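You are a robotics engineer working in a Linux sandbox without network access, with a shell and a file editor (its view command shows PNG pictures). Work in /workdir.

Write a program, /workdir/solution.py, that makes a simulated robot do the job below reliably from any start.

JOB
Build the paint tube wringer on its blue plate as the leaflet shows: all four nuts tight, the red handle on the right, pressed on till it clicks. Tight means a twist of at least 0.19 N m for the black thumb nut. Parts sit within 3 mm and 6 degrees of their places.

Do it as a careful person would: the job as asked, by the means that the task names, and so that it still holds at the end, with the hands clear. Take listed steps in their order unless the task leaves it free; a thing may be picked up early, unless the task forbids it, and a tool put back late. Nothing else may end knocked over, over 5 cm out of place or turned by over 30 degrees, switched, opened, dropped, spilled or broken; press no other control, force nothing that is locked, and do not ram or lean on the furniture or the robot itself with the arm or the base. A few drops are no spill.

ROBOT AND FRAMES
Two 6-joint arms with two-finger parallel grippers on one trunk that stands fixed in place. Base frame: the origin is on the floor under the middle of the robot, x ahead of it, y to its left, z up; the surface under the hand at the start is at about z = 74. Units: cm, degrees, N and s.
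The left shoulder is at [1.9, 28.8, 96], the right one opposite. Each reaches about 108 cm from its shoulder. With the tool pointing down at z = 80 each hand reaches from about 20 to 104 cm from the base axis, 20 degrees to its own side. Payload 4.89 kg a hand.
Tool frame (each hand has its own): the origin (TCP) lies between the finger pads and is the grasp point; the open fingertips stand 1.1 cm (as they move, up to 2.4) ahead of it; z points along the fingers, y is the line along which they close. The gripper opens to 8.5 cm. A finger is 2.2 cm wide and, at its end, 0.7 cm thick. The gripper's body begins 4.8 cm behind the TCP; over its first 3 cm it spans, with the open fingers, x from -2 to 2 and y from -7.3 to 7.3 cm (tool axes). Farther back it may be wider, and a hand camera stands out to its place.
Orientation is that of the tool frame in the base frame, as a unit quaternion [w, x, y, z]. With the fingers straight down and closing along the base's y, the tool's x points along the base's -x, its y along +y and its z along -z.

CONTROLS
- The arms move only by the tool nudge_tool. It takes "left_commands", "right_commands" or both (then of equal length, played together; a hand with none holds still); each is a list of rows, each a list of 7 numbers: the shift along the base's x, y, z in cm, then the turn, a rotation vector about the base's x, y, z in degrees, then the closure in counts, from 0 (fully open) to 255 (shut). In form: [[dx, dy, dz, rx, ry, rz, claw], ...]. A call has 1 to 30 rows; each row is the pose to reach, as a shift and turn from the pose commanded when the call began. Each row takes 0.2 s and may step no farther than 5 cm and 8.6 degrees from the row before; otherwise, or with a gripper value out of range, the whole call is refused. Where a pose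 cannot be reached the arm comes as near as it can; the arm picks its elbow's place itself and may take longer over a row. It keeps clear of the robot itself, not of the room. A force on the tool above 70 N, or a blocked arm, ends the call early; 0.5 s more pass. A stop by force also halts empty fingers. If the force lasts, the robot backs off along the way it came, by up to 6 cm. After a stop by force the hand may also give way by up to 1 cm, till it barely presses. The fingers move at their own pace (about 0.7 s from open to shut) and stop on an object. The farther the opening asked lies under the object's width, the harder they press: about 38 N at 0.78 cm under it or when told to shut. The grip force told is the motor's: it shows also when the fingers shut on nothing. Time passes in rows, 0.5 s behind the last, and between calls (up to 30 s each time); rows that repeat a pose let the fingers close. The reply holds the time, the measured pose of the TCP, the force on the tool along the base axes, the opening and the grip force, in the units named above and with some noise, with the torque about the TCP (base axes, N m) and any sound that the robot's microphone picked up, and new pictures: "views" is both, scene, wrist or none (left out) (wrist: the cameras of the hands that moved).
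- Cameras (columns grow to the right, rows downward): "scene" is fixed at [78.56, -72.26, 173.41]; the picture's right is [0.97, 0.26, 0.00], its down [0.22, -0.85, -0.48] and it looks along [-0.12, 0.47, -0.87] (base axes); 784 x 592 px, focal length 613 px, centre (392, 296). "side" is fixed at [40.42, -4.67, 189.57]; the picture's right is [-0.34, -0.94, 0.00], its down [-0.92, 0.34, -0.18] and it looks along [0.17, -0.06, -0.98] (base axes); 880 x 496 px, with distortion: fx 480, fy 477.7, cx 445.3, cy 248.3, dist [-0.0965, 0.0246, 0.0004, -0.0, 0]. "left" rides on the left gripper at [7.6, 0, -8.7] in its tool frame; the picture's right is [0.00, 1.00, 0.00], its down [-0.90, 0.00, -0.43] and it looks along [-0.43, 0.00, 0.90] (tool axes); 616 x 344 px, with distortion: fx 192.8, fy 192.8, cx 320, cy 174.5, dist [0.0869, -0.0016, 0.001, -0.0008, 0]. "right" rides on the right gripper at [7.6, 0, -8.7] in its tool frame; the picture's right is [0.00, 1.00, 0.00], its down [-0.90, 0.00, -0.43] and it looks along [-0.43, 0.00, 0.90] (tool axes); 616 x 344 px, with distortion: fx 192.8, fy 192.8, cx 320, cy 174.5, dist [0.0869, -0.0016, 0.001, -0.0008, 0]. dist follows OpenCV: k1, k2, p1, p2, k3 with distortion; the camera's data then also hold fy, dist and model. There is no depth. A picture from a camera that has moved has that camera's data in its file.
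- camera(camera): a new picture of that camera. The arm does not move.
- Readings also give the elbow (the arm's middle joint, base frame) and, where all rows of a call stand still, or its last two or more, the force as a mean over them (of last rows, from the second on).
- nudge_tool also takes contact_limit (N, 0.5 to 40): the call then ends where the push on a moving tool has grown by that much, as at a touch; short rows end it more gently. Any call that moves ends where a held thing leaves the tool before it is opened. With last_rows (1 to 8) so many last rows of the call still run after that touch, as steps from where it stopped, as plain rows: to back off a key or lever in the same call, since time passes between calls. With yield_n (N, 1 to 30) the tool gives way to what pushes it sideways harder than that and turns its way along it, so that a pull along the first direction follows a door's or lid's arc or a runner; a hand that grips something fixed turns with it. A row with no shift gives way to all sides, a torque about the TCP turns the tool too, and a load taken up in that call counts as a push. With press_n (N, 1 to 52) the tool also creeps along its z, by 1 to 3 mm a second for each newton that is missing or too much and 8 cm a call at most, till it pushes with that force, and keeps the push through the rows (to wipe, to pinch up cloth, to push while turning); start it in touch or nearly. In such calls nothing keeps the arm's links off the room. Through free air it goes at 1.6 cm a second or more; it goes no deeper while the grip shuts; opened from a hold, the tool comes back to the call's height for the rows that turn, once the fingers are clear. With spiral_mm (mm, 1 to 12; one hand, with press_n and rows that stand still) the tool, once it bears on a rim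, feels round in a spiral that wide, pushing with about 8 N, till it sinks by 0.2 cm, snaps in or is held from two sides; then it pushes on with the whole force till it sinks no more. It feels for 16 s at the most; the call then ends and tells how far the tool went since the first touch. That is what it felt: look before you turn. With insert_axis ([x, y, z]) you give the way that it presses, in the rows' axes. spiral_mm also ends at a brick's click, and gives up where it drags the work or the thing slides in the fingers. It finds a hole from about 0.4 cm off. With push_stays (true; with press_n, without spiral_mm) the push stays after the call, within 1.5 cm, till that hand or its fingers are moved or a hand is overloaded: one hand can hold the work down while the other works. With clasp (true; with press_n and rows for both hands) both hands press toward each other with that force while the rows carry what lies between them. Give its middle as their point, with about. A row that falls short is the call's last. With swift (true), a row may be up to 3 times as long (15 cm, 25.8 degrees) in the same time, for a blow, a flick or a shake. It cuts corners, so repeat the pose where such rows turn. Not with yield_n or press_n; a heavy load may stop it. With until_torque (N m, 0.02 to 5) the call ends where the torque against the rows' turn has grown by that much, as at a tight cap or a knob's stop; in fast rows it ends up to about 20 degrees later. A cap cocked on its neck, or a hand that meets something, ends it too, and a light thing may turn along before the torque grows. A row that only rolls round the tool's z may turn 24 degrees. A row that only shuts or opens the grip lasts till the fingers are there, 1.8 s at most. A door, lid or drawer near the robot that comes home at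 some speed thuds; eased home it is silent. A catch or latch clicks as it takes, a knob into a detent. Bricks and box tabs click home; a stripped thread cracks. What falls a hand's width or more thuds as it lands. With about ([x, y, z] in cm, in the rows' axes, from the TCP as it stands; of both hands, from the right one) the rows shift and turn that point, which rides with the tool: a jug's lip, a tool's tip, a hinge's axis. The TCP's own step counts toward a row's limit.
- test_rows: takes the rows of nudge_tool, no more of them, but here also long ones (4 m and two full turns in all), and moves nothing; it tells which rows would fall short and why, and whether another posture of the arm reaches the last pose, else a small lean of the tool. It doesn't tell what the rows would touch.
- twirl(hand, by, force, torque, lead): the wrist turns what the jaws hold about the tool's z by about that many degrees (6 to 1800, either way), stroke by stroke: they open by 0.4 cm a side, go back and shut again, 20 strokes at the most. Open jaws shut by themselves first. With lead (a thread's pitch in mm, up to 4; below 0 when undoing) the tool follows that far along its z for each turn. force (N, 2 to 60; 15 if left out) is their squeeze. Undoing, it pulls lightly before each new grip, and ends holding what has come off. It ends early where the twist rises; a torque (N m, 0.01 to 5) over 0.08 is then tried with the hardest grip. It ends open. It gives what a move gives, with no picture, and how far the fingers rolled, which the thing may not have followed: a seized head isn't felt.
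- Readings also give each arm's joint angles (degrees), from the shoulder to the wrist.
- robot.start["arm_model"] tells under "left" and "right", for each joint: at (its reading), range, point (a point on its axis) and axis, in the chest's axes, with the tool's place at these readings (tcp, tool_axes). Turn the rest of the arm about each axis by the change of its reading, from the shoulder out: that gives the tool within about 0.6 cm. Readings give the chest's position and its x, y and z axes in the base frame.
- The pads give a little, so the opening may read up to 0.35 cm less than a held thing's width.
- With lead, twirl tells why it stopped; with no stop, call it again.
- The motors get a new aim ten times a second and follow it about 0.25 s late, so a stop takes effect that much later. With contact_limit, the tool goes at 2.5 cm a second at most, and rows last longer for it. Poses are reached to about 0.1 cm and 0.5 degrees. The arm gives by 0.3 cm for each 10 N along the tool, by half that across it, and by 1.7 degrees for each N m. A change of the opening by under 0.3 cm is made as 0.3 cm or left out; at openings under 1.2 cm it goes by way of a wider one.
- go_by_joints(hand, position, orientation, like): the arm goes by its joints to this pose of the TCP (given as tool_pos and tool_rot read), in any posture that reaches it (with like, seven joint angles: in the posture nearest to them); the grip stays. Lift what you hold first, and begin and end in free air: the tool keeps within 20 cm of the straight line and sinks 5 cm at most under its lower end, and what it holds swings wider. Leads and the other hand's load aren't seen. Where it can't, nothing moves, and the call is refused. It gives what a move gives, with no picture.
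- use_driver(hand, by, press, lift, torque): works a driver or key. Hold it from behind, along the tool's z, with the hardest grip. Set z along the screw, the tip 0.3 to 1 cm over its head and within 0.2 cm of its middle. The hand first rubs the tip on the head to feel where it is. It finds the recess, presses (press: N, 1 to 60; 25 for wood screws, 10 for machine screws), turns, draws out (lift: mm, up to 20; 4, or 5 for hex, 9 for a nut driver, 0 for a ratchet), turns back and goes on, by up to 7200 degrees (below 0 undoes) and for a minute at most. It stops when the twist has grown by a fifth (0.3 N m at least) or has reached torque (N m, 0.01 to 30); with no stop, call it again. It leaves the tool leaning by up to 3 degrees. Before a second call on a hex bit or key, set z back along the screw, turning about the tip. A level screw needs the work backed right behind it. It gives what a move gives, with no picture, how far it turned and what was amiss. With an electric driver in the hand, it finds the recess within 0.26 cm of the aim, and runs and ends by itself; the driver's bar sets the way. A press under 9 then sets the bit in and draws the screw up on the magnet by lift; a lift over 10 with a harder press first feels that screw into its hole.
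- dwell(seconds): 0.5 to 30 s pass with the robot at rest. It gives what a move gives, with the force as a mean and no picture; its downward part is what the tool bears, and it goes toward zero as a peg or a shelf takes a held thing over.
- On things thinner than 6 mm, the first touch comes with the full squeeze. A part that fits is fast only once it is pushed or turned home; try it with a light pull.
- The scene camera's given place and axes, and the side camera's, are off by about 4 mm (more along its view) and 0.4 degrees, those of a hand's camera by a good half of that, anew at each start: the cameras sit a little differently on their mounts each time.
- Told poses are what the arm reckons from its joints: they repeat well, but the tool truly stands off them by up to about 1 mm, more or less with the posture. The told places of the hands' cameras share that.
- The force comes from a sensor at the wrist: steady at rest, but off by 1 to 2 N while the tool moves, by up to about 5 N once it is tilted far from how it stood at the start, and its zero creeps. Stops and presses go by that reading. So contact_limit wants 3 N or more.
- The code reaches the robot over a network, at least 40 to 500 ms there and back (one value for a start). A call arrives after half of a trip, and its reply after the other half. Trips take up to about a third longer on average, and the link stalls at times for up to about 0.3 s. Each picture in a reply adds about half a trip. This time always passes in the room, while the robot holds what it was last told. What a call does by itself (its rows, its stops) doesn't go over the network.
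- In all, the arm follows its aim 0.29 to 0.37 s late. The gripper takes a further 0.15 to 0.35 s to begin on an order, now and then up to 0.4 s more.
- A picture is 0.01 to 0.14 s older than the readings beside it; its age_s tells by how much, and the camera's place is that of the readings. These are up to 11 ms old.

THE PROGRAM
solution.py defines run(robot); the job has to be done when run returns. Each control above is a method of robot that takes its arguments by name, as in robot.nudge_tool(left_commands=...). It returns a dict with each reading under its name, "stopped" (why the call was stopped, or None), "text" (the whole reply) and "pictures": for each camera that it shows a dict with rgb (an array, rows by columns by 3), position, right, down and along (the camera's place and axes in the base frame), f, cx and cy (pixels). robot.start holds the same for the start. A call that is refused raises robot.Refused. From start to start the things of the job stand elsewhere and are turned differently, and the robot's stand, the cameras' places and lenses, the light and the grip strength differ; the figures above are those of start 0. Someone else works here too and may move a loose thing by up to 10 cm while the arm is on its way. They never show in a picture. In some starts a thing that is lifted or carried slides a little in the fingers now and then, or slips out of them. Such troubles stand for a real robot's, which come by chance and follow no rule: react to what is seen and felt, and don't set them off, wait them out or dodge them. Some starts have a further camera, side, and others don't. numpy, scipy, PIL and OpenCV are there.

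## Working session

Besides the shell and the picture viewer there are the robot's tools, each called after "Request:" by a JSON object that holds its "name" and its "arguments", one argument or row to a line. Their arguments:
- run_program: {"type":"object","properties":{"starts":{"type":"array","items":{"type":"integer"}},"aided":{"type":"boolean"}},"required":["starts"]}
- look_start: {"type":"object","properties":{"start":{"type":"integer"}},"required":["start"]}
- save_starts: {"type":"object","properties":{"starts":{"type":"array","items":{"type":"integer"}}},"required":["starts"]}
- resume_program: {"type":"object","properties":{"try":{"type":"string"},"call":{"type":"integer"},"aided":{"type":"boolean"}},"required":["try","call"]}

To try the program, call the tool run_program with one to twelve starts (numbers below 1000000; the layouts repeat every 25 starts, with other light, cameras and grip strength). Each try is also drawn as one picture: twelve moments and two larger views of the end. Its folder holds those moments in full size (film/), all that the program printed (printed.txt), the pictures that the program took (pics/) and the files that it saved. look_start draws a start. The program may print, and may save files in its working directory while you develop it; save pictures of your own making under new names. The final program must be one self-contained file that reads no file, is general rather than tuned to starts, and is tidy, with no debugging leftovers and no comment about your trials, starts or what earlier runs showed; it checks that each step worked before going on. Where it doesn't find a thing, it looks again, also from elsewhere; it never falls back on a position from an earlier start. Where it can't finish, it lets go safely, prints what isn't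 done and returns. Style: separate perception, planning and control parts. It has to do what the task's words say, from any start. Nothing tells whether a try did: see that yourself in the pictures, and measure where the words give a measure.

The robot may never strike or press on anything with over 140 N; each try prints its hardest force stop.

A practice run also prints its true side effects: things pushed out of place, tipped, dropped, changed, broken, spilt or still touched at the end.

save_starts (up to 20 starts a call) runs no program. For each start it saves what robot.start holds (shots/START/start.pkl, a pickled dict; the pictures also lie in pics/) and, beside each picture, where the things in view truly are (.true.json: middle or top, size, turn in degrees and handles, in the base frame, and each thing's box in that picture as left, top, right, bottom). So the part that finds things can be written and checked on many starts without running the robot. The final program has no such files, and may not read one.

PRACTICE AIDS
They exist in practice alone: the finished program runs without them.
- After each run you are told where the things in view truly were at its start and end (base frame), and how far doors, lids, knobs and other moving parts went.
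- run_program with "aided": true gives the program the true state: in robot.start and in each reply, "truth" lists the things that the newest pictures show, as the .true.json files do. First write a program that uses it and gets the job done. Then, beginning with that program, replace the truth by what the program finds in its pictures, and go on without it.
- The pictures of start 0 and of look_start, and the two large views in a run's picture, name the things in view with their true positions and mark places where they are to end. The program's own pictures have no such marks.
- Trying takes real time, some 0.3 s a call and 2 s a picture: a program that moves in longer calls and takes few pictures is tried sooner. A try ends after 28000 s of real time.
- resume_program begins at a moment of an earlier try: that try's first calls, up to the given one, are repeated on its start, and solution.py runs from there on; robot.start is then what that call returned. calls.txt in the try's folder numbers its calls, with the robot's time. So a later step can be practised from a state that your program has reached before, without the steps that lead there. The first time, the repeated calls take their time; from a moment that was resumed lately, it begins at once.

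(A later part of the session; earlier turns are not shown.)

View /tmp/a.png

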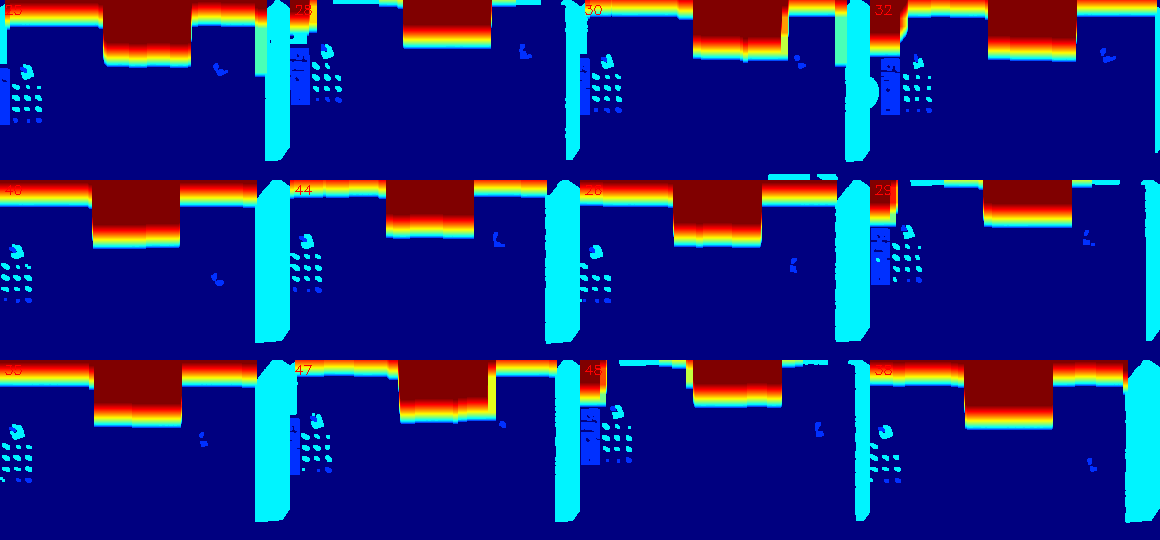

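```bash
cd /workdir && wc -l src/*.py dev/*.py && cat src/a_geometry.py
```

```text
   192 src/a_geometry.py
   246 src/b_parts.py
   611 src/c_perception.py
   265 src/d_planning.py
    81 src/e_control.py
     6 dev/build.py
    38 dev/cam.py
    34 dev/ctl.py
    89 dev/exp1.py
    21 dev/exp2.py
    20 dev/fit2.py
    18 dev/fit3.py
    47 dev/fit4.py
    29 dev/fit5.py
    20 dev/fitplate.py
    14 dev/mont.py
  1395 dev/sol.py
    25 dev/t_close.py
    26 dev/t_floor.py
    13 dev/t_lean.py
    48 dev/t_plan.py
    27 dev/t_survey.py
    46 dev/tools.py
    87 dev/vis0.py
  3398 total
import copy
import itertools
from dataclasses import dataclass, replace
from functools import cached_property, lru_cache

import cv2
import numpy as np
from scipy.spatial import ConvexHull
from scipy.spatial.transform import Rotation


# ======================================================================================
# Geometry (cm, degrees; a pose is a 4 x 4 matrix)
# ======================================================================================

X, Y, Z = np.eye(3)


def pose(position=(0, 0, 0), rotation=np.eye(3)):
    matrix = np.eye(4)
    matrix[:3, :3], matrix[:3, 3] = rotation, position
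    return matrix


def turn(vector):
    """Rotation matrix of a rotation vector in degrees."""
    return cv2.Rodrigues(np.radians(np.asarray(vector, float)))[0]


def turn_vector(rotation):
    return Rotation.from_matrix(rotation).as_rotvec(degrees=True)


def turn_between(a, b):
    cosine = ((a[:3, :3] * b[:3, :3]).sum() - 1) / 2
    return np.degrees(np.arccos(np.clip(cosine, -1, 1)))


def swing(start, end):
    """The least rotation that takes one direction to another."""
    return turn(unit(np.cross(start, end)) * angle_between(start, end))


def inverse(matrix):
    return pose(-matrix[:3, :3].T @ matrix[:3, 3], matrix[:3, :3].T)


def apply(matrix, points):
    return np.asarray(points, float) @ matrix[:3, :3].T + matrix[:3, 3]


def shifted(matrix, shift):
    return pose(matrix[:3, 3] + shift, matrix[:3, :3])


def nudged(matrix, step):
    """The pose shifted by step[:3] and turned about its own origin by step[3:]."""
    return pose(matrix[:3, 3] + step[:3], turn(step[3:]) @ matrix[:3, :3])


def unit(vectors):
    vectors = np.asarray(vectors, float)
    return vectors / (np.linalg.norm(vectors, axis=-1, keepdims=True) + 1e-12)


def angle_between(a, b):
    return np.degrees(np.arccos(np.clip(unit(a) @ unit(b), -1, 1)))


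def heading(direction):
    return np.degrees(np.arctan2(direction[1], direction[0]))


def wrapped(angle, period=360):
    return (angle + period / 2) % period - period / 2


def box(x, y, z):
    """Corners of a box; a number stands for a range centred on zero."""
    ranges = [(-r / 2, r / 2) if np.isscalar(r) else r for r in (x, y, z)]
    return np.array(list(itertools.product(*ranges)), float)


def prism(outline, axis, low, high):
    """Corners of a convex outline drawn out along an axis (0, 1 or 2)."""
    return np.vstack([np.insert(np.array(outline, float), axis, level, 1) for level in (low, high)])


def circle(radius, centre=(0, 0), sides=24):
    angles = np.arange(sides) * 2 * np.pi / sides
    return radius * np.c_[np.cos(angles), np.sin(angles)] + centre


def cylinder(radius, axis, low, high, centre=(0, 0), sides=24):
    return prism(circle(radius, centre, sides), axis, low, high)


class Solid:
    """A union of convex pieces, with points sampled along the edges that a picture shows.

    holes are (centre, normal, radius) of circles that lie in the solid's faces.
    """

    SHARP = np.cos(np.radians(35))

    def __init__(self, pieces, holes=(), spacing=0.14):
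        self.pieces = [np.asarray(piece, float) for piece in pieces]
        self.holes = [(np.array(c, float), np.array(n, float), r) for c, n, r in holes]
        self.spacing = spacing
        self.hulls = [ConvexHull(piece) for piece in self.pieces]
        self.planes = [np.unique(hull.equations.round(7), axis=0) for hull in self.hulls]
        self.corners = np.vstack(self.pieces)
        self.radius = np.linalg.norm(self.corners, axis=1).max()

    @cached_property
    def edges(self):
        """Rows of point, tangent, the normals of the two faces, and whether it is sharp."""
        samples = np.vstack([self._edge_samples(hull) for hull in self.hulls])
        samples = samples[self._is_real_edge(samples)]
        return np.vstack([samples] + [self._hole_samples(*hole) for hole in self.holes])

    @cached_property
    def probes(self):
        """Points on the corners and edges, thinned out, to test for collisions with."""
        points = np.vstack([self.corners, self.edges[:, :3]])
        return points[np.unique(np.round(points / 0.3), axis=0, return_index=True)[1]]

    def _edge_samples(self, hull):
        samples = []
        for face, neighbours in enumerate(hull.neighbors):
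            for corner, other in enumerate(neighbours):
                left, right = hull.equations[[face, other], :3]
                if other < face or left @ right > 0.9999:
                    continue
                a, b = hull.points[np.delete(hull.simplices[face], corner)]
                count = max(1, round(np.linalg.norm(b - a) / self.spacing))
                for share in (np.arange(count) + 0.5) / count:
                    samples.append([*(a + share * (b - a)), *unit(b - a), *left, *right,
                                    left @ right < self.SHARP])
        return np.array(samples)

    def _is_real_edge(self, samples):
        """False where an edge is buried in another piece or runs through a flat face."""
        angles = (np.arange(24) + 0.5) * np.pi / 12
        u, v = samples[:, 6:9], np.cross(samples[:, 3:6], samples[:, 6:9])
        ring = samples[:, None, :3] + 0.01 * (
            np.cos(angles)[:, None] * u[:, None] + np.sin(angles)[:, None] * v[:, None])
        filled = (self.distance(ring) < 0).sum(1)
        return np.where(samples[:, 12] > 0, (abs(filled - 12) > 1) & (filled < 22), filled <= 12)

    @staticmethod
    def _hole_samples(centre, normal, radius):
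        u = unit(np.cross(normal, (0.3, 0.5, 0.7)))
        spokes = circle(1, sides=20) @ np.array([u, np.cross(normal, u)])
        normals = np.tile(normal, (len(spokes), 1))
        return np.c_[centre + radius * spokes, np.cross(normal, spokes), normals, normals,
                     np.ones(len(spokes))]

    def placed(self, place):
        return [apply(place, piece) for piece in self.pieces]

    def distance(self, points):
        """A lower bound of the distance to the solid; negative inside it."""
        return np.min([(points @ p[:, :3].T + p[:, 3]).max(-1) for p in self.planes], axis=0)

    def gap(self, points, far):
        """The least distance of any of the points, or `far` if none is nearer."""
        low, high = self.corners.min(0) - far, self.corners.max(0) + far
        near = points[((points > low) & (points < high)).all(1)]
        return min(far, self.distance(near).min()) if len(near) else far

    def hides(self, points, eye):
        """Which of the points the solid hides from the eye (all in the solid's frame)."""
        hidden = np.zeros(len(points), bool)
        for planes in self.planes:
            start = points @ planes[:, :3].T + planes[:, 3] + 0.012
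            slope = (eye - points) @ planes[:, :3].T
            crossing = -start / np.where(abs(slope) < 1e-9, 1e-9, slope)
            enter = np.where(slope <= -1e-9, crossing, 0).max(1)
            leave = np.where(slope > -1e-9, crossing, 1).min(1)
            hidden |= np.maximum(enter, 0) < np.minimum(leave, 1)
        return hidden

    def visible_edges(self, eye):
        """Points and tangents of the edge samples that are seen from the eye."""
        points, tangents, left, right, sharp = np.split(self.edges, (3, 6, 9, 12), axis=1)
        sight = unit(eye - points)
        left, right = (sight * left).sum(1), (sight * right).sum(1)
        facing = np.where(sharp[:, 0] > 0, np.maximum(left, right) > 0.03, left * right < 0)
        index = np.flatnonzero(facing)
        index = index[~self.hides(points[index], eye)]
        return points[index], tangents[index]
```

```bash
cd /workdir && cat src/b_parts.py
```

```text
# ======================================================================================
# The parts, the leaflet's steps and the gripper
#
# A part's frame has its origin in the part's middle and lies as in the finished wringer:
# x away from the robot, y along the rollers to the left, z up.
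# ======================================================================================

TABLE = 74.0
SIDES = (-1, 1)
HALF_TURNS = [turn(180 * axis) for axis in (X, Y, Z)]

PLATE_TOP, CHEEK_TOP, STUD_TOP = 0.8, 7.1, 9.5
ROLLER_X, STUD_SPREAD, CHEEK_Y = 1.0, 2.6, 5.3
STUDS = [(ROLLER_X + a * STUD_SPREAD, b * CHEEK_Y) for a in (1, -1) for b in (1, -1)]


def plate_solid(stud_foot):
    ramp = [(-5.56, 0.7), (-5.56, 0.85), (-1.59, 3.6), (-1.03, 3.6), (-1.03, 0.7)]
    bolts = [cylinder(0.533, 2, 0.7, 1.1, (4.9 * a, 7.9 * b), 6) for a in SIDES for b in SIDES]
    studs = [cylinder(0.3, 2, stud_foot, STUD_TOP, centre) for centre in STUDS]
    return Solid([box(11.97, 17.96, (0, PLATE_TOP)), prism(ramp, 1, -3.4, 3.4)] + bolts + studs,
                 spacing=0.2)


def board_solid():
    rails = [box((1.2 * side, 2.0 * side), (0.9, 9.6), (0.7, 1.6)) for side in SIDES]
    return Solid([box(10.0, 20.8, (0, 0.8))] + rails, spacing=0.4)


def cradle_solid():
    forks = [box((1.8 * a, 3.8 * a), (4.9 * b, 5.7 * b), (0.7, 3.0)) for a in SIDES for b in SIDES]
    return Solid([box(9.6, 12.6, (0, 0.8))] + forks, spacing=0.4)


def cheek_solid():
    posts = [box((1.02 * side, 3.8 * side), 1.6, 6.3) for side in SIDES]
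    holes = [((STUD_SPREAD * a, 0, 3.15 * b), b * Z, 0.33) for a in SIDES for b in SIDES]
    return Solid(posts + [box(2.2, 1.6, (-3.15, -2.35))], holes)


def block_solid(height, groove_below, groove_above):
    core = (0.45 * groove_below - height / 2, height / 2 - 0.45 * groove_above)
    pieces = [box(1.1, 2.4, core)]
    for side in SIDES:
        pieces.append(box((0.5 * side, 0.97 * side), 2.4, height))
        pieces += [box((0.9 * side, 1.4 * side), (0.85 * end, 1.2 * end), height) for end in SIDES]
    return Solid(pieces, spacing=0.1)


def bar_solid():
    holes = [((STUD_SPREAD * a, 0, 0.5 * b), b * Z, 0.34) for a in SIDES for b in SIDES]
    return Solid([box(7.6, 1.6, 1.0)], holes)


def roller_solid(splined):
    pieces = [cylinder(1.15, 1, -3.9, 3.9), cylinder(0.5, 1, -6.7, 6.7)]
    return Solid(pieces + [cylinder(0.42, 1, -8.4, -6.6)] * splined)


def nut_solid():
    head, boss = cylinder(1.16, 2, -0.23, 0.65, sides=48), cylinder(0.65, 2, -0.65, -0.2)
    return Solid([head, boss], [(0.65 * side * Z, side * Z, 0.28) for side in SIDES])


def handle_solid():
    """The mouth of its bore lies at y = 2.2."""
    hub = np.vstack([cylinder(0.9, 1, 0.5, 2.2), cylinder(0.4, 1, -0.4, 0.5)])
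    wing = np.array([(0, -0.1), (1.48, 0.9), (2.88, 0.22), (2.87, -2.12), (1.28, -2.18),
                     (0, -1.18)])
    wings = [prism(wing * (side, 1), 2, -0.33, 0.33) for side in SIDES]
    return Solid([hub] + wings, [((0, 2.2, 0), Y, 0.42)], spacing=0.1)


@dataclass(eq=False)
class Site:
    """Where a part can be pinched: a point, the line of closing and the width there.

    The line may turn about `axis` by the angles in `rolls`.
    """

    point: tuple
    across: np.ndarray
    width: float
    axis: np.ndarray = None
    rolls: tuple = (0,)


@dataclass(eq=False)
class Kind:
    """A kind of thing. It goes into its seat by its first site."""

    name: str
    colour: str
    solid: Solid
    symmetries: list = ()
    sites: list = ()
    round_about: np.ndarray = None
    count: int = 1
    depth: float = 0.0  # how far the fingertips reach past the first site
    stored_at: float = 0.0  # how high above the table it is kept
    mouth: float = 0.0  # how high above the table its origin is when it begins to go in
    short: float = 0.0  # how far above its seat it stops while the fingers hold it

    @property
    def shallowest(self):
        """The least depth at which the fingertips still hold it."""
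        return -0.45 if self.round_about is None and self.height(np.eye(3)) > 0.6 else 0.1

    def height(self, rotation):
        """How high its origin lies when it rests on a level surface, turned so."""
        return -(self.solid.corners @ rotation[2, :3]).min()

    @cached_property
    def rests(self):
        """The ways it can lie on a table, from upright to upside down."""
        ways = [np.eye(3), *(turn(90 * axis) for axis in (X, -X, Y, -Y)), HALF_TURNS[1]]
        highest = min(3.3, 2.2 * self.height(ways[0]))
        return sorted((way for way in ways if self.height(way) <= highest), key=self.tilt)

    def alike(self, place):
        """The poses that look the same as this one."""
        return [place] + [place @ pose(rotation=symmetry) for symmetry in self.symmetries]

    def tilt(self, place):
        """By how much a thing turned so leans from upright."""
        ups = [twin[2, :3] for twin in self.alike(pose(rotation=place[:3, :3]))]
        if self.round_about is None:
            return min(angle_between(up, Z) for up in ups)
        wanted = angle_between(Z, self.round_about)
        return min(abs(angle_between(up, self.round_about) - wanted) for up in ups)

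    def levelled(self, place, within):
        """The pose swung onto the way of resting that it is within some degrees of, if any."""
        if self.round_about is None:
            aims = [(axis * np.sign(axis[2]), Z) for axis in place[:3, :3].T]
        else:
            axis = place[:3, :3] @ self.round_about
            aims = [(axis, unit(axis * (1, 1, 0))), (axis, Z * np.sign(axis[2]))]
        now, aim = min(aims, key=lambda pair: angle_between(*pair))
        if angle_between(now, aim) < within:
            return pose(place[:3, 3], swing(now, aim) @ place[:3, :3])
        return None


def block_sites(height):
    return [Site((0, 0, 0), Y, 2.4), Site((0, 0, 0), X, 2.8), Site((0, 0, 0), Z, height)]


PLATE = Kind("plate", "blue", plate_solid(stud_foot=0.7))
PLATE_MARKS = plate_solid(stud_foot=7.6)  # below their threads the studs mirror the plate
BOARD = Kind("board", "wood", board_solid())
CRADLE = Kind("cradle", "wood", cradle_solid(), HALF_TURNS[2:])

ALL_ROUND = range(-180, 180, 15)
ROLLER_SITES = [Site((0, 0, 0), X, 2.3, Y, ALL_ROUND)]
CHEEK_SITES = [Site((0, 0, 1.6), X, 7.6), Site((2.4, 0, 1.6), Y, 1.6)]
BAR_SITES = [Site((0, 0, 0), X, 7.6), Site((0, 0, 0), Y, 1.6), Site((0, 0, 0), Z, 1.0)]

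CHEEK = Kind("cheek", "grey", cheek_solid(), HALF_TURNS[2:], CHEEK_SITES,
             count=2, depth=0.95, mouth=STUD_TOP + 3.15)
BRONZE = Kind("bronze block", "yellow", block_solid(1.5, False, True), HALF_TURNS[2:],
              block_sites(1.5), count=2, depth=0.5, mouth=CHEEK_TOP + 0.75)
SPACER = Kind("black spacer", "black", block_solid(2.5, True, True), HALF_TURNS,
              block_sites(2.5), count=2, depth=-0.1, mouth=CHEEK_TOP + 1.25)
WHITE = Kind("white block", "grey", block_solid(1.4, True, False), HALF_TURNS[2:],
             block_sites(1.4), count=2, mouth=CHEEK_TOP + 0.7, short=0.5)
SILVER = Kind("silver roller", "grey", roller_solid(False), HALF_TURNS[2:], ROLLER_SITES, Y,
              depth=0.5, stored_at=1.55, mouth=CHEEK_TOP + 0.5, short=0.4)
GOLD = Kind("gold roller", "yellow", roller_solid(True), [], ROLLER_SITES, Y,
            depth=0.7, stored_at=1.55, mouth=CHEEK_TOP + 0.5)
BAR = Kind("red bar", "red", bar_solid(), HALF_TURNS, BAR_SITES,
           count=2, depth=0.3, stored_at=1.6, mouth=STUD_TOP + 0.5)
NUT = Kind("thumb nut", "black", nut_solid(), [turn(90 * k * Z) for k in (1, 2, 3)],
           [Site((0, 0, 0.2), Y, 2.4, Z, range(0, 90, 15))], Z,
           count=4, depth=0.45, stored_at=0.3, mouth=STUD_TOP + 0.65, short=0.45)
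HANDLE = Kind("red handle", "red", handle_solid(), HALF_TURNS[1:2],
              [Site((0, -0.9, 0), X, 5.78, Y, range(-15, 16, 3))], depth=0.6, stored_at=0.85)
PARTS = [CHEEK, BRONZE, SILVER, SPACER, GOLD, WHITE, BAR, NUT, HANDLE]


@dataclass(eq=False)
class Thing:
    kind: Kind
    place: np.ndarray
    score: float = 1.0  # how well the pictures bear it out, up to 1
    evidence: float = 0.0  # how much of them it explains, to compare its poses by

    @property
    def position(self):
        return self.place[:3, 3]

    @property
    def shape(self):
        return self.kind.solid, self.place

    @property
    def pieces(self):
        return self.kind.solid.placed(self.place)

    def apart(self, point):
        return np.linalg.norm(self.position - point)


def leaflet_steps():
    """Each part and its seat in the plate's frame, in the leaflet's order."""
    def pair(kind, height):
        return [(kind, (ROLLER_X, side * CHEEK_Y, height)) for side in (1, -1)]

    return [*pair(CHEEK, 3.95), *pair(BRONZE, 2.35), (SILVER, (ROLLER_X, 0, 3.1)),
            *pair(SPACER, 4.35), (GOLD, (ROLLER_X, 0, 5.6)), *pair(WHITE, 6.3), *pair(BAR, 7.6),
            *[(NUT, (x, y, 8.75)) for x, y in STUDS], (HANDLE, (ROLLER_X, -9.0, 5.6))]


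DOWN = np.diag([-1.0, 1.0, -1.0])
WIDEST = 8.5
CAMERA_MOUNT = pose((7.58, 0, -8.74), turn((0, -25.5, 0)) @ turn((0, 0, 90)))
WRIST = Solid([cylinder(4.3, 2, -29, -7.8, sides=8), box((3, 10), 7, (-12.5, -7.8))], spacing=1.2)
WRIST_JOINTS = Solid([cylinder(4.5, 1, -5.5, 10, sides=8), cylinder(4.5, 0, -5.5, 19, (10, 0), 8)],
                     spacing=1.5)


def tip_ahead(opening):
    """How far the fingertips stand ahead of the TCP."""
    return np.sqrt(5.7 ** 2 - (opening / 2 - 0.55) ** 2) - 3.29


@lru_cache
def finger_solid(opening):
    """The fingers with their links, and the palm, in the tool's frame."""
    tip = np.array([opening / 2, tip_ahead(opening)])
    knuckle, outer = circle(0.62, tip + (0.55, -5.15), 8), circle(0.62, tip + (2.55, -5.25), 8)
    outlines = [(1.1, tip + [(0, 0), (0.7, 0), (0.75, -3.75), (0, -3.75)]),
                (0.7, tip + [(0.6, -0.2), (1.12, -0.65), (1.2, -5), (0.6, -5)]),
                (1.95, np.vstack([knuckle, circle(0.7, (1.1, -8.0), 8)])),
                (1.35, np.vstack([knuckle, outer, circle(0.8, (6.9, -8.4), 8)]))]
    pieces = [prism(outline * (side, 1), 0, -half, half)
              for half, outline in outlines for side in SIDES]
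    return Solid(pieces + [box(4.0, 5.0, (-9, -5.1))], spacing=0.5)


def pad_solid(opening):
    tip = tip_ahead(opening)
    return Solid([box(2.2, (side * opening / 2, side * (opening / 2 + 0.6)), (tip - 3.75, tip))
                  for side in SIDES])
```

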